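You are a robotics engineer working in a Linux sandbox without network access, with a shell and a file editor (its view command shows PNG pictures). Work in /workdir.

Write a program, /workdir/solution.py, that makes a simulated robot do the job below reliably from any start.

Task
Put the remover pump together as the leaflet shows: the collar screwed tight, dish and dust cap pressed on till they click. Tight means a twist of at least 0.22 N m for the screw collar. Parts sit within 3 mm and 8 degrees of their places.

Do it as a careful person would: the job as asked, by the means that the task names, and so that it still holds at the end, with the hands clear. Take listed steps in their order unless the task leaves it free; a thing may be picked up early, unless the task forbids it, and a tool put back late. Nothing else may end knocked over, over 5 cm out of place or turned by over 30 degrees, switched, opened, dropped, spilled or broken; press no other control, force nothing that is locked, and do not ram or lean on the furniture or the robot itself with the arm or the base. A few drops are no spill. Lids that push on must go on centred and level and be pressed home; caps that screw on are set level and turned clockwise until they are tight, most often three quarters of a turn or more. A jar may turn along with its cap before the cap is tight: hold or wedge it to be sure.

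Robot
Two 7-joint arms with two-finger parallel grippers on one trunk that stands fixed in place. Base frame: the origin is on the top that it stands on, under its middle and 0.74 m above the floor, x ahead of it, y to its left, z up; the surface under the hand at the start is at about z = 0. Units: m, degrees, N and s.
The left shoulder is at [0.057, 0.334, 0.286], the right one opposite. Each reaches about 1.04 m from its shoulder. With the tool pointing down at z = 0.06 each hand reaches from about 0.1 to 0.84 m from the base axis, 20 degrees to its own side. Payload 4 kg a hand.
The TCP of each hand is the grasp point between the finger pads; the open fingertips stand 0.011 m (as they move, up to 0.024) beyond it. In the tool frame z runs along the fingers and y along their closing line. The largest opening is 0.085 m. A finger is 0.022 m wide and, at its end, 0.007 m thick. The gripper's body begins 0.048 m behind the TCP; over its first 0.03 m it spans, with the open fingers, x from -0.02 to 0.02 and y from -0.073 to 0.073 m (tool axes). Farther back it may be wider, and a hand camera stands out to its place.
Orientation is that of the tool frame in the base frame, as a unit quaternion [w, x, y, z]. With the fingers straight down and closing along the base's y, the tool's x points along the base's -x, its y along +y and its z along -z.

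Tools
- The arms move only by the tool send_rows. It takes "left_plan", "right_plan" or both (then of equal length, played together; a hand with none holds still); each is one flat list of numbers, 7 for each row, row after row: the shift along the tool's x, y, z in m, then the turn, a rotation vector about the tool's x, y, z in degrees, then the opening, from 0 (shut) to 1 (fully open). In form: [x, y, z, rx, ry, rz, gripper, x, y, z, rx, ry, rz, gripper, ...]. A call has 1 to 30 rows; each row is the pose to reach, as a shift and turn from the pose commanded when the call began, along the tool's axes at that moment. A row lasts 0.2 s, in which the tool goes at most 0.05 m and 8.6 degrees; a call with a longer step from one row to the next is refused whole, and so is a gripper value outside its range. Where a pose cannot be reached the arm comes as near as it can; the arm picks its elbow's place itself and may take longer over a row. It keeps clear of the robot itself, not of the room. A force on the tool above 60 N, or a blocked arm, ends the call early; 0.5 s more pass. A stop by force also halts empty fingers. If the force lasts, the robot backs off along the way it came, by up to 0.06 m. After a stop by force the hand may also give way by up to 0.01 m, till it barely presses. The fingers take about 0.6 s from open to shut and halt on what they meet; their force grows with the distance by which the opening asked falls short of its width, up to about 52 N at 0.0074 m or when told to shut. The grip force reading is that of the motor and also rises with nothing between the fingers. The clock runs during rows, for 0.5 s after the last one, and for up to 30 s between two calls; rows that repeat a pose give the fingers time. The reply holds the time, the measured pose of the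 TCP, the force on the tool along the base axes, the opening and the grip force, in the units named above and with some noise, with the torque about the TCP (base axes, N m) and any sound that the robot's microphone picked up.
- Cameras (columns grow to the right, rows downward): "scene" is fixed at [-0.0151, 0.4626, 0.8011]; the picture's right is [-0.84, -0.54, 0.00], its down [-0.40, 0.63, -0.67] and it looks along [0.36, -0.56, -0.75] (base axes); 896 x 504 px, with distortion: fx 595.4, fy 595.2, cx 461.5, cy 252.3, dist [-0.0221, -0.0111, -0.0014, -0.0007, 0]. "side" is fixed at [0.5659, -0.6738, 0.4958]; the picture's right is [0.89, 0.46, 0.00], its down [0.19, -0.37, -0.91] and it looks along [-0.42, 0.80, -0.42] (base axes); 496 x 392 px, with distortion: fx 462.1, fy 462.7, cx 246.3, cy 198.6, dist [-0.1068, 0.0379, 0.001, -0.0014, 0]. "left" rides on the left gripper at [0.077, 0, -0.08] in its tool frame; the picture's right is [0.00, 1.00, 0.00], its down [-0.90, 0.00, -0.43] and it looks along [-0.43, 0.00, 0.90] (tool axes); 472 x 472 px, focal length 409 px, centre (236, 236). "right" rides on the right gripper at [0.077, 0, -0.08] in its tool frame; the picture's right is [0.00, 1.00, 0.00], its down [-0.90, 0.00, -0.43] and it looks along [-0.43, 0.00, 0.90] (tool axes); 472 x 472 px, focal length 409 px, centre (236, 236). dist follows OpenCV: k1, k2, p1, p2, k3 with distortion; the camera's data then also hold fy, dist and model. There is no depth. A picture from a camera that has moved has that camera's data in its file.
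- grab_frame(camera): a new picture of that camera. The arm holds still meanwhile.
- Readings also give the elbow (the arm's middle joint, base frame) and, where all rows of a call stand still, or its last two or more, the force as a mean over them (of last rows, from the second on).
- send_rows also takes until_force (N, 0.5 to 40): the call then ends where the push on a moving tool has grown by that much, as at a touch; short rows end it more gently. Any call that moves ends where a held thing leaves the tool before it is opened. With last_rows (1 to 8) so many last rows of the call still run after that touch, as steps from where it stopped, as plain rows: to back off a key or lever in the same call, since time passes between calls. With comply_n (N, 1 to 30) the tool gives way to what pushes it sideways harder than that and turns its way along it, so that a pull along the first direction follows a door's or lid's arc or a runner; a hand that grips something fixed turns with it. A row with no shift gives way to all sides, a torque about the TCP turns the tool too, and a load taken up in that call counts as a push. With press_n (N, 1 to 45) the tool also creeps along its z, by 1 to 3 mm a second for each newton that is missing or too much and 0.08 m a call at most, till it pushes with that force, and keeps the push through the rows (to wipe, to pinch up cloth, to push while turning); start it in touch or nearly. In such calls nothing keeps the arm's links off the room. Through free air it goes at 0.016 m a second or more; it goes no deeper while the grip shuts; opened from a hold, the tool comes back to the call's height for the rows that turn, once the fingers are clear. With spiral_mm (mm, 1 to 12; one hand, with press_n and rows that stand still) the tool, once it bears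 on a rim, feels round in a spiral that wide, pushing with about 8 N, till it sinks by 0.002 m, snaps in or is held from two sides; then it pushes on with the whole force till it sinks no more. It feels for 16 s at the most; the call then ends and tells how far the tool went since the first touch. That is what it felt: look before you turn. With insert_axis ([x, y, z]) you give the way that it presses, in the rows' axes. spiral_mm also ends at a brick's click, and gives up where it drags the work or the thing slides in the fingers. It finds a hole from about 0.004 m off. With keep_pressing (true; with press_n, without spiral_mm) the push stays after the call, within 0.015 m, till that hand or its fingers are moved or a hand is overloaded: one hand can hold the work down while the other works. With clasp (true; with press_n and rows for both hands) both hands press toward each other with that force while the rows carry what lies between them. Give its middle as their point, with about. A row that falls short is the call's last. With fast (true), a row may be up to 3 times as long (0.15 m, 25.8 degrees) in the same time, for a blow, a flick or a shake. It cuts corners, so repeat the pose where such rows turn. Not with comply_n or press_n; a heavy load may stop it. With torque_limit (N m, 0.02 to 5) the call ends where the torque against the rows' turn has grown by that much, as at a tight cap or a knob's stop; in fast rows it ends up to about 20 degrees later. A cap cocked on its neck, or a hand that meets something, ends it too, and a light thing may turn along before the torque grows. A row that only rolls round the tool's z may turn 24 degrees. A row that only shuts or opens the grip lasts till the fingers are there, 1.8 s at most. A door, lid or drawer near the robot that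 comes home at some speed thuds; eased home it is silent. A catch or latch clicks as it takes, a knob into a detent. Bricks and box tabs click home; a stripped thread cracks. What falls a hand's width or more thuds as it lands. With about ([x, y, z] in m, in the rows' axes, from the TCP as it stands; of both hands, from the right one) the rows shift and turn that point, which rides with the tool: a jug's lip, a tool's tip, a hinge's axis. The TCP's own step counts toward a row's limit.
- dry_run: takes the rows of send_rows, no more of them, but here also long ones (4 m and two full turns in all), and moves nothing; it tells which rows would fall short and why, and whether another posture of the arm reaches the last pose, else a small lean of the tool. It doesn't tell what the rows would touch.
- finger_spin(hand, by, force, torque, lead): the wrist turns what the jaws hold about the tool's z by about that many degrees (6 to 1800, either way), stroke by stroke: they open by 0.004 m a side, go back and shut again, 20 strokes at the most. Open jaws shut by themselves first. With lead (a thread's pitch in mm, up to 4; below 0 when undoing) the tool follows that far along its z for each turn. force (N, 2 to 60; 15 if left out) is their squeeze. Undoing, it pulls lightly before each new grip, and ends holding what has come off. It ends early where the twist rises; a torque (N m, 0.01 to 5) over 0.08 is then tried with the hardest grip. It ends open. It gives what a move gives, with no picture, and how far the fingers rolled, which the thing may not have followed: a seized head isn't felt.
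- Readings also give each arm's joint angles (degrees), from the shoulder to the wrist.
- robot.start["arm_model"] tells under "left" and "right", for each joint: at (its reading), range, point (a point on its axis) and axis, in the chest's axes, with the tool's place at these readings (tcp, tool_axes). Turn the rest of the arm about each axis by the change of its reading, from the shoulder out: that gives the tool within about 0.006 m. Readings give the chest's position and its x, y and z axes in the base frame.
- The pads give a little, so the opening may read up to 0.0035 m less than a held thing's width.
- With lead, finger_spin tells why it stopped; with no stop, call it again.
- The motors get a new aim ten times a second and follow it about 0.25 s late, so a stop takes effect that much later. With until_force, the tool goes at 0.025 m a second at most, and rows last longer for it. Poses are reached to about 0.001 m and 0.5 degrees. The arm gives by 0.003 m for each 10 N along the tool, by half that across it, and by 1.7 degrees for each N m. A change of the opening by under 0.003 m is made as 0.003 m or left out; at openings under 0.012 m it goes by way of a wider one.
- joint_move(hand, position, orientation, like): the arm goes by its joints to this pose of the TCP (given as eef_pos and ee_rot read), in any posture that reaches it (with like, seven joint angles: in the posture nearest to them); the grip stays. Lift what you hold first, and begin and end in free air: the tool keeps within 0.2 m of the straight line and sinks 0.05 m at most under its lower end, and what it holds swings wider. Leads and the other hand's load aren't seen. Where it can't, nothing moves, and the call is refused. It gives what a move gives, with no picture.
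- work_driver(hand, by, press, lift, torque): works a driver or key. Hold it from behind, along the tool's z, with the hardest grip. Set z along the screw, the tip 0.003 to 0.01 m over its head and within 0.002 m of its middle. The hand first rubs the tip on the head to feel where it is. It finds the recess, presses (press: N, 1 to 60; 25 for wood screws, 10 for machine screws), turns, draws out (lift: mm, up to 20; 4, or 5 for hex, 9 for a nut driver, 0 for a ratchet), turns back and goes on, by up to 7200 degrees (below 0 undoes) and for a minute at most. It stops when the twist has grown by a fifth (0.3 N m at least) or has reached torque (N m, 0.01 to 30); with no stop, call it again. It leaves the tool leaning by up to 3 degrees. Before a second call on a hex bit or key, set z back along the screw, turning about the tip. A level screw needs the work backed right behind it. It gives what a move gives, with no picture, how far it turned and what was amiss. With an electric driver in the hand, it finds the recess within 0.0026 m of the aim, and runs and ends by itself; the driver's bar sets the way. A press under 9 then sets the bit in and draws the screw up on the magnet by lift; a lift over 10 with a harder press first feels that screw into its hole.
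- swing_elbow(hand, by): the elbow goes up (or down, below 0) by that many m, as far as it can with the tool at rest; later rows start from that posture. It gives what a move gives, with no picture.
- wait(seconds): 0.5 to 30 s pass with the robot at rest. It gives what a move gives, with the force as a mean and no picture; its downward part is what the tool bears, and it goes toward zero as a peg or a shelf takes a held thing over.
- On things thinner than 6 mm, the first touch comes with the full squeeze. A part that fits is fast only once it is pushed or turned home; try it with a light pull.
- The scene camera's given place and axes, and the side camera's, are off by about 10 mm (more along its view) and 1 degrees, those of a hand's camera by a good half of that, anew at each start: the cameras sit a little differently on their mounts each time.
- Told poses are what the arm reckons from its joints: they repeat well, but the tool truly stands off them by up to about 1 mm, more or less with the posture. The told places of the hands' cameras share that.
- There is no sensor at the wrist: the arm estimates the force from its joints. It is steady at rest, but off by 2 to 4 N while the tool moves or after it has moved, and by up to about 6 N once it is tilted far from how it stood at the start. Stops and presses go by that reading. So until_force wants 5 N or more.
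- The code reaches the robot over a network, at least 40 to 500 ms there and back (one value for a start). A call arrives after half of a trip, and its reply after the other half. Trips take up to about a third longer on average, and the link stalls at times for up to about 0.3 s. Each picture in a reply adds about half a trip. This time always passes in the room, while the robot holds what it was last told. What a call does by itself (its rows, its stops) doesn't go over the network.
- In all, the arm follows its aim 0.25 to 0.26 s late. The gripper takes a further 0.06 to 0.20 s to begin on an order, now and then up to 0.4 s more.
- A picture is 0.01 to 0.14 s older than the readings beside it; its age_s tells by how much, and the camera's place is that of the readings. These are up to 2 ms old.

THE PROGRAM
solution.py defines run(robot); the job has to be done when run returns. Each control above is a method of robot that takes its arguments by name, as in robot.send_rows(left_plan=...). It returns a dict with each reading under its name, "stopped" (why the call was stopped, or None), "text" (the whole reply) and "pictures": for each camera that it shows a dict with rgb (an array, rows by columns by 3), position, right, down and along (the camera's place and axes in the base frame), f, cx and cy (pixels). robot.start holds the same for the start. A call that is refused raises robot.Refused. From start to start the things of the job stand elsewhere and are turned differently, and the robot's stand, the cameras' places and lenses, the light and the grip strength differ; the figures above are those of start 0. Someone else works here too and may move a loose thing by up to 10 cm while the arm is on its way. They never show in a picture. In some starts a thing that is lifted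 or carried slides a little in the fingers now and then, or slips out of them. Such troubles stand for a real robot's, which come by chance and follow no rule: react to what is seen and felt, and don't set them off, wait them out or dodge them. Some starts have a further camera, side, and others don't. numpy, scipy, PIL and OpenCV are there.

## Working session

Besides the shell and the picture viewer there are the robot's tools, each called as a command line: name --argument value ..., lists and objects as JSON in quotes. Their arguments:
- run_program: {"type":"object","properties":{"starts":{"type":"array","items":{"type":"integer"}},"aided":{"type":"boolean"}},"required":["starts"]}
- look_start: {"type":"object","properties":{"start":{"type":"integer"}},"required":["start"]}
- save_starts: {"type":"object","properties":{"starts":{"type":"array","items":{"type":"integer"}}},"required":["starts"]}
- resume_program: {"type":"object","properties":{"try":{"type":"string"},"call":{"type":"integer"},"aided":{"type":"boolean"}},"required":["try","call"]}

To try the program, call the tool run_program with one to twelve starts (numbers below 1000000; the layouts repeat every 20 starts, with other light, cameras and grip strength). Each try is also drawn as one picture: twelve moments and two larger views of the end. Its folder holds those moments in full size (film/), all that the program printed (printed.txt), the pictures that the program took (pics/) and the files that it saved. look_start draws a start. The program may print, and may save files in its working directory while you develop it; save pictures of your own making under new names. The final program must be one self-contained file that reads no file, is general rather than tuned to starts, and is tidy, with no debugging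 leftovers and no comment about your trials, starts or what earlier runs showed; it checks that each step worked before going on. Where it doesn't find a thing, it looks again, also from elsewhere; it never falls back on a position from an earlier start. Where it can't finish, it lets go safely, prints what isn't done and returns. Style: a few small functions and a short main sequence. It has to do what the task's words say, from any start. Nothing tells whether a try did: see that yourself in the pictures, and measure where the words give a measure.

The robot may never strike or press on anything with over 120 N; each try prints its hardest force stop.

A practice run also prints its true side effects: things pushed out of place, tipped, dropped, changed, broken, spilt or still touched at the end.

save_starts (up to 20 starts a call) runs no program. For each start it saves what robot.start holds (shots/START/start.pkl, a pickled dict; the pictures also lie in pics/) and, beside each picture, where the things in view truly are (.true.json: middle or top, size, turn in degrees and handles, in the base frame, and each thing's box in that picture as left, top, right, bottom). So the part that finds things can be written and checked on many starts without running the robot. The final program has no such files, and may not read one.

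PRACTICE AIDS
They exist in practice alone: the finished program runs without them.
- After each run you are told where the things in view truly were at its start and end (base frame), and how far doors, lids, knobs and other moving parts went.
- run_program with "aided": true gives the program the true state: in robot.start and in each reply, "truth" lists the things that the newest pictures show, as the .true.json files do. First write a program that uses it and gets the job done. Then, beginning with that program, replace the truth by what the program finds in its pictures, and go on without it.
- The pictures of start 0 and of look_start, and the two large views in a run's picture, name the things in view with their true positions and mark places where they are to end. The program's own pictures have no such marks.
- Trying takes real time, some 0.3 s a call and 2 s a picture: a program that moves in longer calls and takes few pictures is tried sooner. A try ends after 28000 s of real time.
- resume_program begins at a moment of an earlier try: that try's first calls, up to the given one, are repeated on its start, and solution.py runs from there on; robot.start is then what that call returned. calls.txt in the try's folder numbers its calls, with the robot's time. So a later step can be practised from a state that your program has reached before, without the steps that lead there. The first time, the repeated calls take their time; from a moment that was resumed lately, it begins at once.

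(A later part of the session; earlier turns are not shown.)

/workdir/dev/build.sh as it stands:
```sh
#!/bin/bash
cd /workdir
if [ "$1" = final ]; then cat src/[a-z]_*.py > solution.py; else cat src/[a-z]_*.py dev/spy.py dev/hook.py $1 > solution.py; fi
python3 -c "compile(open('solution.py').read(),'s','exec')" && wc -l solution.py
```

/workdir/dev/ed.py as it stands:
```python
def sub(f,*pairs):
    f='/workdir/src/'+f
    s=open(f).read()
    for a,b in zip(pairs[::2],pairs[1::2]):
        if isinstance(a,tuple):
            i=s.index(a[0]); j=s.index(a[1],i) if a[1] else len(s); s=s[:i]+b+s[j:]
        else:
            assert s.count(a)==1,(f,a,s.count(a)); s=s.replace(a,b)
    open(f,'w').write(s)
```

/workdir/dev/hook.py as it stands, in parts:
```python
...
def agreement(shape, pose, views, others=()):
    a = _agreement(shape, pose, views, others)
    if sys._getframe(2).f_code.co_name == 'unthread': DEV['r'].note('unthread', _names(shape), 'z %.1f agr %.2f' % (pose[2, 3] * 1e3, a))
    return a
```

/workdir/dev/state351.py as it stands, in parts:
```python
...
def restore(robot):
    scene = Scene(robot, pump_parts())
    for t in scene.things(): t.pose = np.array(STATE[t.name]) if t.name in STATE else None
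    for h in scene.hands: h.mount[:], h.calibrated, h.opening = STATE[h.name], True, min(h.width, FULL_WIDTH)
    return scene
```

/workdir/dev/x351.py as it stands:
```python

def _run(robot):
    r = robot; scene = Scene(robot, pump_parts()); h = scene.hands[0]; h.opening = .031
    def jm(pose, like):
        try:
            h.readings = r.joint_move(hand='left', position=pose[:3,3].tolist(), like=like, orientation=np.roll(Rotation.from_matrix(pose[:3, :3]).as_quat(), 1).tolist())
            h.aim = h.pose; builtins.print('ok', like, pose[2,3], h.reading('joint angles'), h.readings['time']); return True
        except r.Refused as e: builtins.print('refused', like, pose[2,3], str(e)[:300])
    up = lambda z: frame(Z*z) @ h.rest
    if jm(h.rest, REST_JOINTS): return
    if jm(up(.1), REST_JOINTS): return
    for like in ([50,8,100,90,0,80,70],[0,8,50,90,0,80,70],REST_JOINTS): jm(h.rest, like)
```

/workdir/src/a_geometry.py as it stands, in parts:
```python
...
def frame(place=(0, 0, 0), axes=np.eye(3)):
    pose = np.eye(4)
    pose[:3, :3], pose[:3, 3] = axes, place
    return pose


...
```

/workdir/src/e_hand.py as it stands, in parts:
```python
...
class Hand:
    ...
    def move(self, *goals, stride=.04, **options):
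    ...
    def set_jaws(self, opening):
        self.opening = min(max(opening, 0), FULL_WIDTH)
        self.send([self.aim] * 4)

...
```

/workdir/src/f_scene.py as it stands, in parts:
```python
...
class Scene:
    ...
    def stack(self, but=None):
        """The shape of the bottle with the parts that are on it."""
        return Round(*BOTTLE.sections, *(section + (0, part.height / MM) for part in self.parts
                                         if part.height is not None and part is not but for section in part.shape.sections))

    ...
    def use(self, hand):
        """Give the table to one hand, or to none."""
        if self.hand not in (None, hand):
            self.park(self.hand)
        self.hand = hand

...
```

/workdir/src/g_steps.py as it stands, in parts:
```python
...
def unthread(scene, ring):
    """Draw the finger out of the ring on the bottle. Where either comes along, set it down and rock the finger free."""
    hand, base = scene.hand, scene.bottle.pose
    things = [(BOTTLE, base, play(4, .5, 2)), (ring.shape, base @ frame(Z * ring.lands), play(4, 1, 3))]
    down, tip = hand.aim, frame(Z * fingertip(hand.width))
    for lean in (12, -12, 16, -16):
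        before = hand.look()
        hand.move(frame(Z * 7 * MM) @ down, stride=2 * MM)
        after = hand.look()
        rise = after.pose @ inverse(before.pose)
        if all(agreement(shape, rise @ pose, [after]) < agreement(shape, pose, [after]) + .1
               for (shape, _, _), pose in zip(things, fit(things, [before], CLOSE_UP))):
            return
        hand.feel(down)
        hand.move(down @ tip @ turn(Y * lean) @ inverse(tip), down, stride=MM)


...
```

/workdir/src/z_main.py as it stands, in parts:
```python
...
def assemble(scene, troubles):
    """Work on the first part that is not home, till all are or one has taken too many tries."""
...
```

resume_program --try "051_start352" --call 44

```text
start 352: the program ran to its end; ended at 149 s after 27 calls; force stops 0; side effects: none; picture: runs/058_start352/film.png
truly, at the start (base frame, m): neck seal middle [0.246, 0.009, 0.02], turned -96.0 degrees; pump barrel middle [0.377, -0.006, 0.016], turned 106.0 degrees; coil spring middle [0.291, 0.054, 0.024], turned 152.0 degrees; pump plunger middle [0.261, 0.16, 0.016], turned -170.0 degrees; screw collar middle [0.325, -0.166, 0.025], turned 83.0 degrees; pump dish middle [0.242, -0.06, 0.018], turned -167.0 degrees; dust cap middle [0.385, -0.21, 0.02], turned -15.0 degrees; remover pump leaflet middle [0.545, -0.123, 0.133], turned -96.0 degrees; pump bottle middle [0.316, -0.089, 0.051], turned -96.0 degrees; wrapping paper pack middle [0.612, 0.31, 0.016], turned -93.0 degrees; small work board middle [0.276, -0.085, 0.037], turned -96.0 degrees; ribbon reel middle [0.533, -0.436, 0.015], turned -6.0 degrees
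truly, at the end (base frame, m): neck seal middle [0.317, -0.086, 0.09], turned -97.0 degrees; pump barrel middle [0.377, -0.007, 0.016], turned 105.0 degrees; coil spring middle [0.291, 0.055, 0.024], turned 152.0 degrees; pump plunger middle [0.261, 0.16, 0.016], turned -170.0 degrees; screw collar middle [0.325, -0.166, 0.025], turned 83.0 degrees; pump dish middle [0.242, -0.06, 0.018], turned -167.0 degrees; dust cap middle [0.385, -0.21, 0.02], turned -15.0 degrees; pump bottle middle [0.317, -0.086, 0.051], turned -95.0 degrees; small work board middle [0.276, -0.085, 0.037], turned -96.0 degrees; remover pump leaflet middle [0.545, -0.123, 0.133], turned -96.0 degrees; purple shorts middle [0.322, 0.462, 0.038], its own corners (two of the hem, then the upper outer ends) [[0.306, 0.418, 0.005], [0.437, 0.413, 0.005], [0.447, 0.516, 0.01], [0.303, 0.558, 0.006]], the middle of its top edge [0.4, 0.474, 0.005], 18% lying open; washing tub middle [0.343, 0.466, 0.043], turned -6.0 degrees
[27] seal home True 0.07636708176502213
```

```bash
cd /workdir && dev/t 058_start352 1 22 130
```

```text
1 r p=[315.4 -102.3 116.2] F=[0.2 -1.1 1.4] w=16.8/0.1  
3 r p=[314.8 -102.7 122.5] F=[0.5 -0.2 -2.1] w=17.3/0.0  
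## unthread bottle z 16.7 agr 0.47
## unthread bottle z 10.4 agr 0.23
5 r p=[315.2 -102.4 116.3] F=[-0.4 -1.7 -0.7] w=16.8/0.2 {uf: 5} 
6 r p=[315.1 -101.3 115.7] F=[0.3 -1.4 0.3] w=17.3/0.1  
8 r p=[315.4 -102.7 122.1] F=[0.0 -0.3 -0.7] w=17.3/0.0  
## unthread bottle z 16.9 agr 0.37
## unthread bottle z 10.4 agr 0.57
## unthread seal z 96.7 agr 0.26
## unthread seal z 90.2 agr 0.62
10 r p=[314.9 -103.5 138.5] F=[0.2 -0.6 -1.7] w=17.3/0.0  
11 r p=[315.4 -89.4 138.2] F=[1.3 -1.8 -0.1] w=50.0/0.0  
13 r p=[255.6 -86.1 138.8] F=[0.8 -0.7 -1.2] w=50.0/0.0  
## sight bottle [315.7 -87.5 10.4] tilt 0.0 moved [-0.1 0.0 0.2] agr 0.78  
## sight seal [316.1 -87.9 88.9] tilt 2.1 moved [0.3 -0.4 0.6] agr 0.77  k=0 ev=[0.48 0.48]
## best go_over_bottle 24 right cost 0.0 strain 0.0 span 0.41 [0.0 0.0 0.0 -180.0 -79.0] gaps [72 91 99 99 72 91 99 99 99 99 99] N
16 r p=[316.5 -87.7 171.4] F=[-0.3 -1.2 -1.2] w=50.0/0.1  
17 r p=[315.3 -87.6 136.6] F=[-0.3 -0.7 0.1] w=28.0/0.0  
18 r p=[315.7 -87.5 117.1] F=[-0.2 -0.8 0.7] w=28.0/0.1 {uf: 5} [": FORCE
19 r p=[316.4 -86.7 115.5] F=[-2.0 -2.6 24.1] w=28.8/2.4 {pn: 25} 
20 r p=[316.8 -86.4 115.1] F=[-2.5 -4.9 45.7] w=30.0/6.4 {pn: 45} 
21 r p=[317.2 -86.4 115.6] F=[-0.3 -1.9 0.3] w=27.5/0.1  [': the held thing left the tool
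22 r p=[316.9 -86.4 125.9] F=[0.4 -1.9 -0.8] w=27.2/0.1  
```

```bash
cd /workdir && python3 - <<'EOF'
exec(open('/workdir/dev/ed.py').read())
sub('g_steps.py',"agreement(shape, pose, [after]) + .1\n","agreement(shape, pose, [after]) + .05\n")
EOF
cat dev/state351.py > dev/x351.py; cat >> dev/x351.py <<'EOF'
def _run(robot):
    scene = restore(robot); h = scene.hand = scene.hands[0]; dish = scene.parts[5]
    for p in scene.parts[:5]: p.height, p.checked, p.fast = p.seat, True, True
    scene.bottle.shape = scene.stack(); scene.bottle.pose = frame([.320, .093, .010])
    dish.handled, dish.pose, dish.tries, h.opening, scene.surveys = True, None, 13, .031, 1
    h.move(frame([-.04, 0, -.22]) @ h.aim); h.set_jaws(.06)
    assemble(scene, (Mishap, robot.Refused)); scene.use(None)
EOF
dev/build.sh dev/x351.py
```

```text
1510 solution.py
```

resume_program --try "051_start351" --call 272

```text
start 351: the program ran to its end; ended at 914 s after 232 calls; force stops 0; side effects: none; picture: runs/059_start351/film.png
truly, at the start (base frame, m): neck seal middle [0.233, 0.181, 0.02], turned -88.0 degrees; pump barrel middle [0.398, 0.291, 0.011], turned -15.0 degrees; coil spring middle [0.297, 0.16, 0.024], turned -119.0 degrees; pump plunger middle [0.344, 0.319, 0.026], turned -100.0 degrees; screw collar middle [0.382, -0.023, 0.021], turned 134.0 degrees; pump dish middle [0.234, 0.027, 0.018], turned 82.0 degrees; dust cap middle [0.292, -0.112, 0.03], turned -119.0 degrees; pump bottle middle [0.316, 0.093, 0.051], turned -88.0 degrees; remover pump leaflet middle [0.546, 0.101, 0.133], turned -88.0 degrees; small work board middle [0.276, 0.092, 0.037], turned -88.0 degrees; ribbon reel middle [0.581, -0.218, 0.015], turned 2.0 degrees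; wrapping paper pack middle [0.552, 0.531, 0.016], turned -85.0 degrees
truly, at the end (base frame, m): pump plunger middle [0.319, 0.093, 0.11], turned -107.0 degrees; screw collar middle [0.32, 0.093, 0.092], turned 118.0 degrees; pump dish middle [0.262, 0.617, 0.077], turned 147.0 degrees; dust cap middle [0.292, -0.112, 0.03], turned -119.0 degrees; hand towel middle [0.29, -0.802, 0.15], its own corners [[0.171, -1.023, 0.142], [0.18, -1.022, 0.148], [0.184, -1.025, 0.154], [0.176, -1.006, 0.16]], 26% lying open; purple shorts middle [0.243, 0.639, 0.037], its own corners (two of the hem, then the upper outer ends) [[0.233, 0.594, 0.005], [0.364, 0.608, 0.005], [0.358, 0.712, 0.01], [0.21, 0.733, 0.006]], the middle of its top edge [0.318, 0.663, 0.005], 18% lying open; washing tub middle [0.263, 0.647, 0.043], turned 2.0 degrees; wrapping paper pack middle [0.552, 0.531, 0.016], turned -85.0 degrees
[27] Trouble with the dish: it is not where it was
[47] Trouble with the dish: it is not where it was
[70] Trouble with the dish: it is not where it was
[89] Trouble with the dish: it is not where it was
[108] Trouble with the dish: it is not where it was
[129] Trouble with the dish: it is not where it was
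[150] Trouble with the dish: it is not where it was
[172] Trouble with the dish: it is not where it was
[192] Trouble with the dish: it is not where it was
[212] Trouble with the dish: it is not where it was
[231] Trouble with the dish: it is not where it was
```

```bash
cd /workdir && grep -E "search dish|travel|measure dish" runs/059_start351/trace.txt | cut -c1-100 | awk '/search|travel/{print; n=0} /measure/{if(n++<1)print}'
```

```text
## search dish 2.4s [305.7, 269.6, 10.0] tilt 0 agr 0.36 
## measure dish [308.3, 267.7, 10.0] tilt 0.0 moved [2.6, -1.9, 0.0] agr 0.34  
## search dish 2.4s [339.8, 302.3, 10.0] tilt 0 agr 0.23 
## measure dish [339.5, 304.9, 10.0] tilt 0.0 moved [-0.3, 2.6, -0.0] agr 0.27  
## search dish 2.2s [350.8, -118.4, 10.0] tilt 0 agr 0.26 
## measure dish [348.3, -113.4, 10.0] tilt 0.0 moved [-2.5, 5.0, -0.0] agr 0.19  
## search dish 2.3s [350.9, -118.4, 10.0] tilt 0 agr 0.22 
## measure dish [351.2, -114.9, 10.0] tilt 0.0 moved [0.3, 3.5, -0.0] agr 0.22  
## search dish 2.4s [201.1, 301.0, 16.6] tilt 22 agr 0.20 
## measure dish [202.0, 301.6, 16.5] tilt 20.7 moved [0.9, 0.6, -0.1] agr 0.22  
## search dish 2.4s [339.4, 301.0, 10.0] tilt 0 agr 0.23 
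## measure dish [343.1, 302.4, 10.0] tilt 0.0 moved [3.8, 1.3, -0.0] agr 0.23  
## search dish 2.2s [217.7, -122.7, 10.0] tilt 0 agr 0.22 
## measure dish [219.4, -119.8, 10.0] tilt 0.0 moved [1.7, 2.9, -0.0] agr 0.20  
## search dish 2.4s [306.3, 270.9, 10.0] tilt 0 agr 0.37 
## measure dish [307.9, 267.8, 10.0] tilt 0.0 moved [1.7, -3.1, 0.0] agr 0.32  
## search dish 2.5s [208.3, 176.9, 10.0] tilt 0 agr 0.22 
## measure dish [201.8, 178.4, 10.0] tilt 0.0 moved [-6.5, 1.5, -0.0] agr 0.20  
## search dish 2.3s [353.4, -116.9, 10.0] tilt 0 agr 0.23 
## measure dish [355.8, -109.8, 10.0] tilt 0.0 moved [2.4, 7.1, -0.0] agr 0.21  
## search dish 2.4s [349.5, -116.6, 10.0] tilt 0 agr 0.25 
## measure dish [347.7, -113.6, 10.0] tilt 0.0 moved [-1.8, 3.0, -0.0] agr 0.18  
```

```bash
cd /workdir && ls && ls src dev keep && cat dev/build.sh && wc -l src/*
```

```text
dev
keep
pics
runs
shots
solution.py
src
start0
v
dev:
M0_left.npy
M0_right.npy
ba.py
base0.py
base1.py
build.sh
cal.pkl
cy.py
cy2.py
cy3.sh
e1.py
e2.py
e3.py
e4.py
ed.py
gr.py
hook.py
lib.py
m0_left.npy
m0_right.npy
mont.py
offcal.py
ov.py
pics.py
pp.py
rect.py
s1.py
sc21.pkl
sc23.pkl
sc26.pkl
sc27.pkl
sc28.pkl
sc29.pkl
sc30.pkl
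sc33.pkl
sc36.pkl
sc37.pkl
spy.py
st.py
state351.py
state352.py
t
t1.py
t10.py
t11.py
t12.py
t13.py
t14.py
t15.py
t16.py
t17.py
t18.py
t19.py
t2.py
t20.py
t3.py
t4.py
t5.py
t6.py
t7.py
t8.py
t9.py
tr.sh
x0.py
x1.py
x10.py
x11.py
x12.py
x13.py
x14.py
x15.py
x16.py
x17.py
x18.py
x2.py
x3.py
x351.py
x352.py
x4.py
x5.py
x6.py
x7.py
x8.py
x9.py

keep:
solution_032.py
solution_037.py
solution_048.py
solution_050.py
src_032
src_037
src_048
src_050

src:
a_geometry.py
b_shapes.py
c_fit.py
d_search.py
e_hand.py
f_scene.py
g_steps.py
z_main.py
#!/bin/bash
cd /workdir
if [ "$1" = final ]; then cat src/[a-z]_*.py > solution.py; else cat src/[a-z]_*.py dev/spy.py dev/hook.py $1 > solution.py; fi
python3 -c "compile(open('solution.py').read(),'s','exec')" && wc -l solution.py
   81 src/a_geometry.py
  125 src/b_shapes.py
  176 src/c_fit.py
  112 src/d_search.py
  142 src/e_hand.py
  248 src/f_scene.py
  399 src/g_steps.py
   87 src/z_main.py
 1370 total
```

```bash
cd /workdir && rm -rf keep/src_060 && cp -r src keep/src_060 && dev/build.sh && python3 -c "import ast;ast.parse(open('solution.py').read())" && wc solution.py && tail -30 solution.py
```

```text
1494 solution.py
 1494  9408 75919 solution.py
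    return o
Scene.best = best
_cal = Scene.calibrate
def calibrate(self, hand, views):
    try: _cal(self, hand, views)
    finally: DEV['r'].note('calibrate', hand.name, '%.2f %.2f' % (_agreement(BOARD, self.board.pose, views), _agreement(BOTTLE, self.bottle.pose, views)), np.round(hand.mount[:3, 3] * 1e3, 1), np.round(turn_of(hand.mount), 2), _err(BOTTLE, self.bottle.pose))
Scene.calibrate = calibrate
_print = print
def print(*a):
    DEV['r'].note('PRINT', *a); _print(f"[{DEV['r'].n}]", *a)
_init = Scene.__init__
def init(self, *a):
    _init(self, *a); DEV['scene'] = self
Scene.__init__ = init
def run(robot):
    DEV['r'] = r = Spy(robot); DEV['fits'] = []
    try: _run(r)
    except Exception: _print(traceback.format_exc()[-900:])
    finally:
        r.save(); pickle.dump(dict(fits=DEV['fits'], mounts={h.name: h.mount for h in DEV['scene'].hands}), open('fits.pkl', 'wb'))
_travel = Scene.travel
def travel(self, hand, goal):
    g = gaps(goal, hand.opening, self.obstacles()).min()
    if g < .02: DEV['r'].note('travel', sys._getframe(1).f_code.co_name, 'gap %.1f' % (g * 1e3))
    _travel(self, hand, goal)
Scene.travel = travel
def agreement(shape, pose, views, others=()):
    a = _agreement(shape, pose, views, others)
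    if sys._getframe(2).f_code.co_name == 'unthread': DEV['r'].note('unthread', _names(shape), 'z %.1f agr %.2f' % (pose[2, 3] * 1e3, a))
    return a
```

```bash
cd /workdir && cat src/e_hand.py src/f_scene.py
```

```text
# ---------------------------------------------------------------- the hands

FULL_WIDTH = 0.085
REST_JOINTS = [-50, 8, 0, 90, 0, 80, 70]
GIVE = 0.3 * MM       # how far the arm yields along the tool for each newton
SPLAY = 0.06 * MM     # and how far that moves the tool away from its shoulder


class Hand:
    """One arm. Its aim is the pose last commanded; held is the pose of its load in the tool frame.

    It is threaded from when a finger goes through a ring till that ring is known to be off it.
    """

    def __init__(self, robot, name):
        self.robot, self.name, self.readings, self.side = robot, name, dict(robot.start), 1 if name == "left" else -1
        self.shoulder, self.rest = np.array([.057, self.side * .334, .286]), downward([.3, self.side * .62, .34], self.side * 160)
        self.aim, self.opening, self.mount = self.pose, FULL_WIDTH, np.eye(4)
        self.load = self.held = self.grip = None
        self.snapped = self.calibrated = self.missed = self.threaded = False

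    def reading(self, key):
        return np.array(self.readings[f"{self.name}_{key}"])

    @property
    def pose(self):
        return frame(self.reading("eef_pos"), Rotation.from_quat(np.roll(self.reading("ee_rot"), -1)).as_matrix())

    @property
    def width(self):
        return float(self.reading("grip_width"))

    def is_empty(self):
        """Whether the jaws have closed as far as they were told to. The force alone may dip with the load still there."""
        return self.width < self.opening + 1.5 * MM and self.reading("grip_force") < 2

    def look(self):
        return View(self.robot.grab_frame(camera=self.name)["pictures"][self.name], self.mount, self.pose, self.width)

    def wrist(self, pose):
        """From the shoulder to the wrist."""
        return carry(pose, -.31 * Z) - self.shoulder

    def posture(self, pose):
        """A pose's tilt, its yaw within the wrist's range, and how far that is wound from the middle of the range."""
        tilt, centre = swing(-Z, pose[:3, 2]), bearing(self.wrist(pose)) + self.side * 145
        wound = (turn_of(inverse(tilt) @ pose @ turn(Y * 180))[2] - centre + 180) % 360 - 180
        return turn_of(tilt), centre + wound, wound

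    def strain(self, pose):
        """A cost that rises as a pose nears the arm's limits, or is a long turn away."""
        span, (_, yaw, wound) = np.linalg.norm(self.wrist(pose)), self.posture(pose)
        excess = np.array([(.36 - span) / .04, (span - .62) / .025, (abs(wound) - 100) / 14])
        return (np.maximum(excess, 0) ** 2).sum() + abs(yaw - self.posture(self.aim)[1]) / 300

    def path(self, goals, stride, sweep):
        """Poses on straight lines through the goals, turning the way that the wrist allows."""
        marks, poses = [np.hstack([pose[:3, 3], *self.posture(pose)[:2]]) for pose in (self.aim, *goals)], []
        for start, end in zip(marks, marks[1:]):
            way = end - start
            count = max(np.linalg.norm(way[:3]) / stride, (np.linalg.norm(way[3:6]) + abs(way[6])) / sweep)
            poses += [downward(s[:3], s[6], s[3:6]) for s in np.linspace(start, end, int(np.ceil(count)) + 1)[1:]]
        return poses or [goals[-1]]

    def plan(self, poses):
        """The rows that lead through the poses."""
        rows, last = [], np.zeros(3)
        for step in inverse(self.aim) @ np.array(poses):
            vector = turn_of(step)
            last = vector - 360 * unit(vector) if np.linalg.norm(vector - last) > 200 else vector
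            rows += [*step[:3, 3], *last, self.opening / FULL_WIDTH]
        return {self.name + "_plan": [float(number) for number in rows]}

    def reaches(self, *goals):
        return "would fall short" not in self.robot.dry_run(**self.plan(self.path(goals, .2, 40)))["text"]

    def send(self, poses, **options):
        """One call of rows. Tells whether it ran to its end, and keeps the aim in step with the measured pose."""
        self.readings = self.robot.send_rows(**self.plan(poses), **options)
        self.snapped |= "snap" in self.readings["text"] or "click" in self.readings["text"]
        miss, far = inverse(poses[-1]) @ self.pose, np.linalg.norm((poses[-1] - self.aim)[:3, 3])
        close = np.linalg.norm(miss[:3, 3]) < .004 + far / 100 and np.linalg.norm(turn_of(miss)) < 3
        arrived = close and not self.readings["stopped"]
        self.aim = poses[-1] @ frame(min(.3 + 2 * far, 1) * miss[:3, 3]) @ turn(.3 * turn_of(miss)) if arrived else self.pose
        return arrived

    def move(self, *goals, stride=.04, **options):
        poses = self.path(goals, stride, 8.2)
        arrived = all(self.send(poses[k:k + 20], **options) for k in range(0, len(poses), 20))
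        if self.load and self.is_empty():
            self.load.pose = None
            self.load = None
            raise Slip("it slipped out of the fingers")
        return arrived

    def go(self, *goals):
        if not self.move(*goals):
            raise Mishap("the arm was stopped on its way")

    def feel(self, goal):
        """Go slowly till something is touched, and tell whether it was."""
        return not self.move(goal, stride=2.5 * MM, until_force=5)

    def set_jaws(self, opening):
        self.opening = min(max(opening, 0), FULL_WIDTH)
        self.send([self.aim] * 4)

    def roll(self, by, step, **options):
        """Turn about the tool's z, clockwise seen from above."""
        return self.send([self.aim @ turn(Z * a) for a in np.linspace(0, by, int(abs(by) / step) + 2)[1:]], **options)

    def press(self, force):
        """Build up a push along the tool, drawing in against the arm's splay."""
        inward = -unit(self.wrist(self.aim) * (1, 1, 0)) * SPLAY * max(force - self.reading("force")[2], 0)
        self.send([frame(inward * min(k / 4, 1)) @ self.aim for k in range(1, 10)], press_n=force)

    def ease(self):
        """Take a push off again."""
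        way = unit(self.wrist(self.aim) * (1, 1, 0)) * SPLAY + Z * GIVE
        for _ in range(4):
            if self.readings["stopped"] or self.reading("force")[2] < 5:
                break
            self.send([frame(way * self.reading("force")[2] * share) @ self.aim for share in (.5, 1, 1)])
        self.aim = self.pose

    def is_wound_up(self):
        first, second = self.reading("joint angles")[:2]
        return abs(first) > 110 or second < -20

    def unfold(self):
        """Rise and go by the joints to the resting place, in the posture that all else starts from."""
        for height in (.37,) if self.load else (.37, .45, .53):
            self.move(frame(Z * max(height - self.aim[2, 3], 0)) @ self.aim)
            with contextlib.suppress(self.robot.Refused):
                self.readings = self.robot.joint_move(
                    hand=self.name, position=self.rest[:3, 3].tolist(), like=REST_JOINTS,
                    orientation=np.roll(Rotation.from_matrix(self.rest[:3, :3]).as_quat(), 1).tolist())
                self.aim = self.pose
                break
        self.move(self.rest)


# ---------------------------------------------------------------- the scene

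# A way to hold a part, in mm and degrees: the pitch of the tool (0 from the top, 90 from the side, 180 from the foot),
# the height of the pads on the part, its width there, how far the fingertips reach past, and the offset from its axis.
Grip = namedtuple("Grip", "pitch height width depth offset", defaults=(5, 0))
Option = namedtuple("Option", "cost hand tool opening grip held", defaults=(None, None))

HEADINGS = [turn(Z * yaw) for yaw in np.arange(-30, 31, 1.5)]
UNDERSIDE_PROOF = {COLLAR: .25, DISH: .42, CAP: .08}
MARGINS = np.array([7, 9, 12, 14] * 2 + [20] * 3) * MM


class Thing:
    """Something that rests at one of some tilts. Its pose is None while unknown; sure is the agreement that proves it."""

    def __init__(self, name, shape, colour=plain, tilts=(0,), sure=.3, solid=None):
        self.name, self.shape, self.colour, self.tilts, self.sure, self.solid = name, shape, colour, tilts, sure, solid
        self.pose, self.not_at, self.bare = None, [], shape

    def points(self):
        return carry(self.pose, self.shape.skin if self.solid is None else self.solid)

    def freedom(self, pose):
        """How far a fit may move it: what stands flat stays flat."""
        if self.solid is not None:
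            return play(6, 0, 0, 2)
        return play(4, .3, 0) if is_flat(pose) else play(4, 2, 6, 6)


class Part(Thing):
    """Heights are those of its foot over the bottle's foot: where it lands, where it is home, and where it is now."""

    def __init__(self, name, shape, colour, tilts, grips, lands, seat, squeeze=4, slack=12, push=0, finish=None, sure=.3):
        super().__init__(name, shape, colour, tilts, sure)
        self.grips, self.push, self.finish = grips, push, finish
        self.lands, self.seat, self.squeeze, self.slack = np.array([lands, seat, squeeze, slack]) * MM
        self.height, self.fast, self.checked, self.handled = None, False, False, False
        self.tries, self.pushes, self.drags, self.failed_grasps = 0, 0, 0, []

    def is_home(self):
        return self.checked and (self.finish is None or self.fast and self.height < self.seat + 2 * MM)


class Scene:
    """What is known of the table, and how the hands move over it."""

    def __init__(self, robot, parts):
        self.hands, self.parts, self.surveys = (Hand(robot, "left"), Hand(robot, "right")), parts, 0
        self.hand = None
        self.board = Thing("work board", BOARD, solid=BOARD_SOLID)
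        self.leaflet = Thing("leaflet", LEAFLET, solid=LEAFLET_SOLID, sure=.25)
        self.bottle = Thing("bottle", BOTTLE, green)

    def floor(self, points):
        """The height of the table, the board or the bar under each point."""
        local, height = (points[..., :2] - self.board.pose[:2, 3]) @ self.board.pose[:2, :2] / MM, 0
        for centre, half, level in BOARD_LEVELS:
            height = np.where((np.abs(local - centre) < half).all(-1), level * MM, height)
        return height

    def dip(self, tool, *widths):
        """How far the fingers would reach into the floor, at any of the openings."""
        points = carry(tool, np.vstack([gripper_points(width, 3) for width in widths]))
        return max((self.floor(points) - points[:, 2]).max(), 0)

    def things(self):
        """All that stands by itself, the easiest to tell apart first."""
        loose = [part for part in self.parts if part.height is None and all(hand.load is not part for hand in self.hands)]
        loose.sort(key=lambda part: (part.colour in (plain, glinting), -len(part.shape.skin)))
        return [self.board, self.bottle, self.leaflet, *loose]

    def known(self, *but):
        return [thing for thing in self.things() if thing.pose is not None and thing not in but]

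    def others(self, but):
        return [(thing.shape, thing.pose) for thing in self.known(but)]

    def obstacles(self, *but):
        return np.vstack([np.zeros((0, 3)), *(thing.points() for thing in self.known(*but))])

    def stack(self, but=None):
        """The shape of the bottle with the parts that are on it."""
        return Round(*BOTTLE.sections, *(section + (0, part.height / MM) for part in self.parts
                                         if part.height is not None and part is not but for section in part.shape.sections))

    # -- seeing

    def refined(self, thing, pose, views, reaches):
        """A thing's pose fitted to the pictures. One that seems to lean a little on the floor is also tried standing flat."""
        guesses, centre = [pose], middle(thing.shape, pose)
        if pose[2, 2] > .8 and pose[2, 3] < .04 and not is_flat(pose):
            guesses.append(upright(pose, [*centre[:2], self.floor(centre)]))
        poses = [fit([(thing.shape, guess, thing.freedom(guess))], views, reaches)[0] for guess in guesses]
        favour = .03 if reaches is FAR_OFF or angle(poses[0][:3, 2], Z) < 10 else -.05
        return max(poses, key=lambda found: agreement(thing.shape, found, views, self.others(thing)) + favour * is_flat(found))

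    def measure(self, thing, views, reaches=CLOSE_UP):
        """Refine the pose of a thing that is in view, or forget it if the pictures don't bear it out."""
        if len(matches(thing.shape, thing.pose, views, self.others(thing))) > 45:
            thing.pose = self.refined(thing, thing.pose, views, reaches)
            if agreement(thing.shape, thing.pose, views, self.others(thing)) < thing.sure / (1 if thing in self.things() else 2):
                thing.not_at.append(thing.pose[:3, 3])
                thing.pose = None
        return thing.pose is not None

    def is_mirage(self, thing, pose, views):
        """Whether the bottle alone explains the edges that are taken for a thing on top of it."""
        on_top = np.hypot(*(pose - self.bottle.pose)[:2, 3]) < .035
        return on_top and evidence((thing.shape, pose), (self.bottle.shape, self.bottle.pose), views) < thing.sure - .3

    def merit(self, thing, pose, views):
        """How likely a loose thing lies like this: by its edges, its colour, the room there and the way to the board."""
        if self.bottle in self.known(thing) and self.is_mirage(thing, pose, views):
            return 0
        enough = .5 if thing is self.bottle else .8
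        coloured = colour_share(thing.bare, pose, views, thing.colour, [(thing.shape, pose)]) / enough
        taken = (cKDTree(self.obstacles()).query(carry(pose, thing.shape.skin))[0] < 2.5 * MM).mean()
        outside = np.maximum(np.abs(carry(inverse(self.board.pose), pose[:3, 3])[:2]) - (.2, .32), 0)
        doubts = sum(np.linalg.norm(place - pose[:3, 3]) < .015 for place in thing.not_at)
        odds = min(coloured, 1) ** 2 * np.clip(1.2 - 2 * taken, 0, 1) * np.exp(-outside.sum() / .2)
        return distinctness(thing.shape, pose, views, self.others(thing)) * odds * .75 ** doubts * (1.06 if is_flat(pose) else 1)

    def guesses(self, thing, chart):
        """The likeliest poses of a thing: on the table in each way that it rests and, once handled, on the bottle."""
        if thing.solid is not None:
            poses = itertools.chain([] if thing.pose is None else [thing.pose], chart.candidates(thing.shape, HEADINGS))
            possible = (pose for pose in poses if thing is self.board or (pose - self.board.pose)[0, 3] > .11)
            yield from itertools.islice(possible, 5)
            return
        relief, floors = chart.relief(self.floor, self.obstacles()), (0, .01, .018) if thing.shape is SEAL else (0, .01)
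        for tilt in thing.tilts:
            yield from itertools.islice(chart.candidates(thing.shape, resting(thing.shape, tilt, floors), relief), 3)
        for tilt in (3, 16) if thing in self.parts and thing.handled and self.bottle.pose is not None else ():
            rims = self.bottle.pose[2, 3] + thing.lands + np.array([0, .004])
            poses = chart.candidates(thing.shape, resting(thing.shape, tilt, rims))
            yield from itertools.islice((pose for pose in poses if np.hypot(*(pose - self.bottle.pose)[:2, 3]) < .025), 1)

    def search(self, thing, views):
        """Find a thing anywhere that is not taken up by the others."""
        colour = thing.colour if thing.bare is thing.shape else plain
        chart = Chart([view for view in views if view.pose[2, 2] < -.98], colour, 1.3 if thing.solid is None else 3)
        poses = [self.refined(thing, pose, views, FAR_OFF) for pose in self.guesses(thing, chart)]
        merits = [self.merit(thing, pose, views) if thing.solid is None else agreement(thing.shape, pose, views) for pose in poses]
        thing.pose = poses[np.argmax(merits)] if max(merits, default=0) > thing.sure / 2 else None
        if thing.shape in UNDERSIDE_PROOF and thing.pose is not None and abs(thing.pose[2, 2]) > .8:
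            thing.pose = end_up(thing.shape, thing.pose, chart.views, UNDERSIDE_PROOF[thing.shape])

    def calibrate(self, hand, views):
        """Correct a camera's mount, so that its views of the board and the bottle agree with each other."""
        board = next(Chart(views[:3], plain, 3).candidates(BOARD, HEADINGS), None)
        bottle = next(Chart(views[:3], green, 3).candidates(BOTTLE, [frame(Z * .01)]), None)
        if board is None or bottle is None:
            raise Mishap("the bottle is not to be seen on the board")
        things, fits = [(BOARD, board, play(10, 0, 0, 3)), (BOTTLE, bottle, play(10, 0, 0))], []
        for depth in (-14, -7, 0, 7):
            hand.mount[:] = frame(Z * depth * MM)
            poses = fit(things, views, (30, 14, 6, 4, 3, 2, 2, 1.5), hand.mount)
            fits.append((agreement(BOARD, poses[0], views) + agreement(BOTTLE, poses[1], views), hand.mount.copy(), *poses))
        total, hand.mount[:], self.board.pose, self.bottle.pose = max(fits, key=lambda found: found[0])
        hand.calibrated = total > .8
        if not hand.calibrated:
            raise Mishap("the pictures of the board and the bottle do not agree")

    def overhead(self, hand, spots):
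        """Pictures straight down, from spots given for the left hand."""
        self.use(hand)
        views = []
        for x, y in spots:
            self.travel(hand, downward([x, hand.side * y, .265], hand.side * 90, X * hand.side * -25.5))
            if hand.load is None and hand.opening < FULL_WIDTH:
                hand.set_jaws(FULL_WIDTH)
            views.append(hand.look())
        return views

    def survey(self):
        """Look the table over with both hands, each time from other spots, and bring all poses up to date."""
        shift, seen = np.array([(0, 0), (-.04, -.05), (.06, -.03), (0, .05)][self.surveys % 4]), {}
        fresh = [hand for hand in self.hands if not hand.calibrated]
        self.surveys += 1
        for hand in self.hands:
            seen[hand] = self.overhead(hand, np.array([(.31, .37), (.34, .24), (.30, .11)]) + shift)
            if hand in fresh:
                for x, yaw in ((.27, 0), (.34, 180)):
                    hand.go(downward([x, hand.side * .05, .2], hand.side * yaw))
                    seen[hand].append(hand.look())
                self.calibrate(hand, seen[hand])
        self.update(sum(seen.values(), []))
        for hand in fresh:
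            fit([(thing.shape, thing.pose, thing.freedom(thing.pose)) for thing in self.known()], seen[hand], mount=hand.mount)

    def update(self, views):
        """Measure what is still in its place and search for the rest. The board's long edges could hide a shift."""
        self.search(self.board, views)
        if self.board.pose is None:
            raise Mishap("the work board is not to be seen")
        for thing in self.known(self.board):
            self.measure(thing, views, FAR_OFF)
        for thing in self.things():
            if thing.pose is None:
                self.search(thing, views)

    # -- moving

    def route(self, hand, goal):
        """The way to a goal, with the fingers and their load passing over everything."""
        hang = np.linalg.norm(carry(hand.held, hand.load.shape.skin), axis=1).max() if hand.load else 0
        height = max(.16, self.bottle.shape.height + .03 + max(hang, .025))
        return [frame(Z * max(height - pose[2, 3], 0)) @ pose for pose in (hand.aim, goal)] + [goal]

    def travel(self, hand, goal):
        if gaps(goal, hand.opening, self.obstacles()).min() < -MM:
            raise Mishap("there is no room for the hand")
        hand.go(*self.route(hand, goal))

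    def park(self, hand):
        if not hand.move(*self.route(hand, hand.rest)) or np.abs(hand.reading("joint angles") - REST_JOINTS).max() > 55:
            hand.unfold()

    def use(self, hand):
        """Give the table to one hand, or to none."""
        if self.hand not in (None, hand):
            self.park(self.hand)
        self.hand = hand

    def limber_up(self):
        if self.hand.is_wound_up():
            self.park(self.hand)

    def best(self, options, obstacles, back):
        """The option with the most room and the least strain that its arm can reach, coming in along the tool."""
        def cost(option):
            hand, tool = option.hand, option.tool
            x, y, z = carry(inverse(tool), obstacles).T
            near = obstacles[(np.abs(x - .02) < .1) & (np.abs(y) < .09) & (z < .04)]
            crowding = (np.maximum(3 - 3 * gaps(tool, option.opening, near) / MARGINS, 0) ** 3).sum()
            return option.cost + crowding + hand.strain(tool) + hand.strain(tool @ frame(-Z * back)) / 2
        costs = np.array([cost(option) for option in options])
        for _ in options[:40]:
            option = options[costs.argmin()]
            if not any(hand.load for hand in self.hands):
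                self.use(option.hand)
            if option.hand.reaches(*self.route(option.hand, option.tool @ frame(-Z * back)), option.tool):
                return option
            likeness = np.exp(-np.array([((other.tool - option.tool) ** 2).sum() for other in options]) / .15)
            costs += np.array([other.hand is option.hand for other in options]) * (.5 + (10 + costs.min()) * likeness)
        raise Mishap("no hand can reach there")
```

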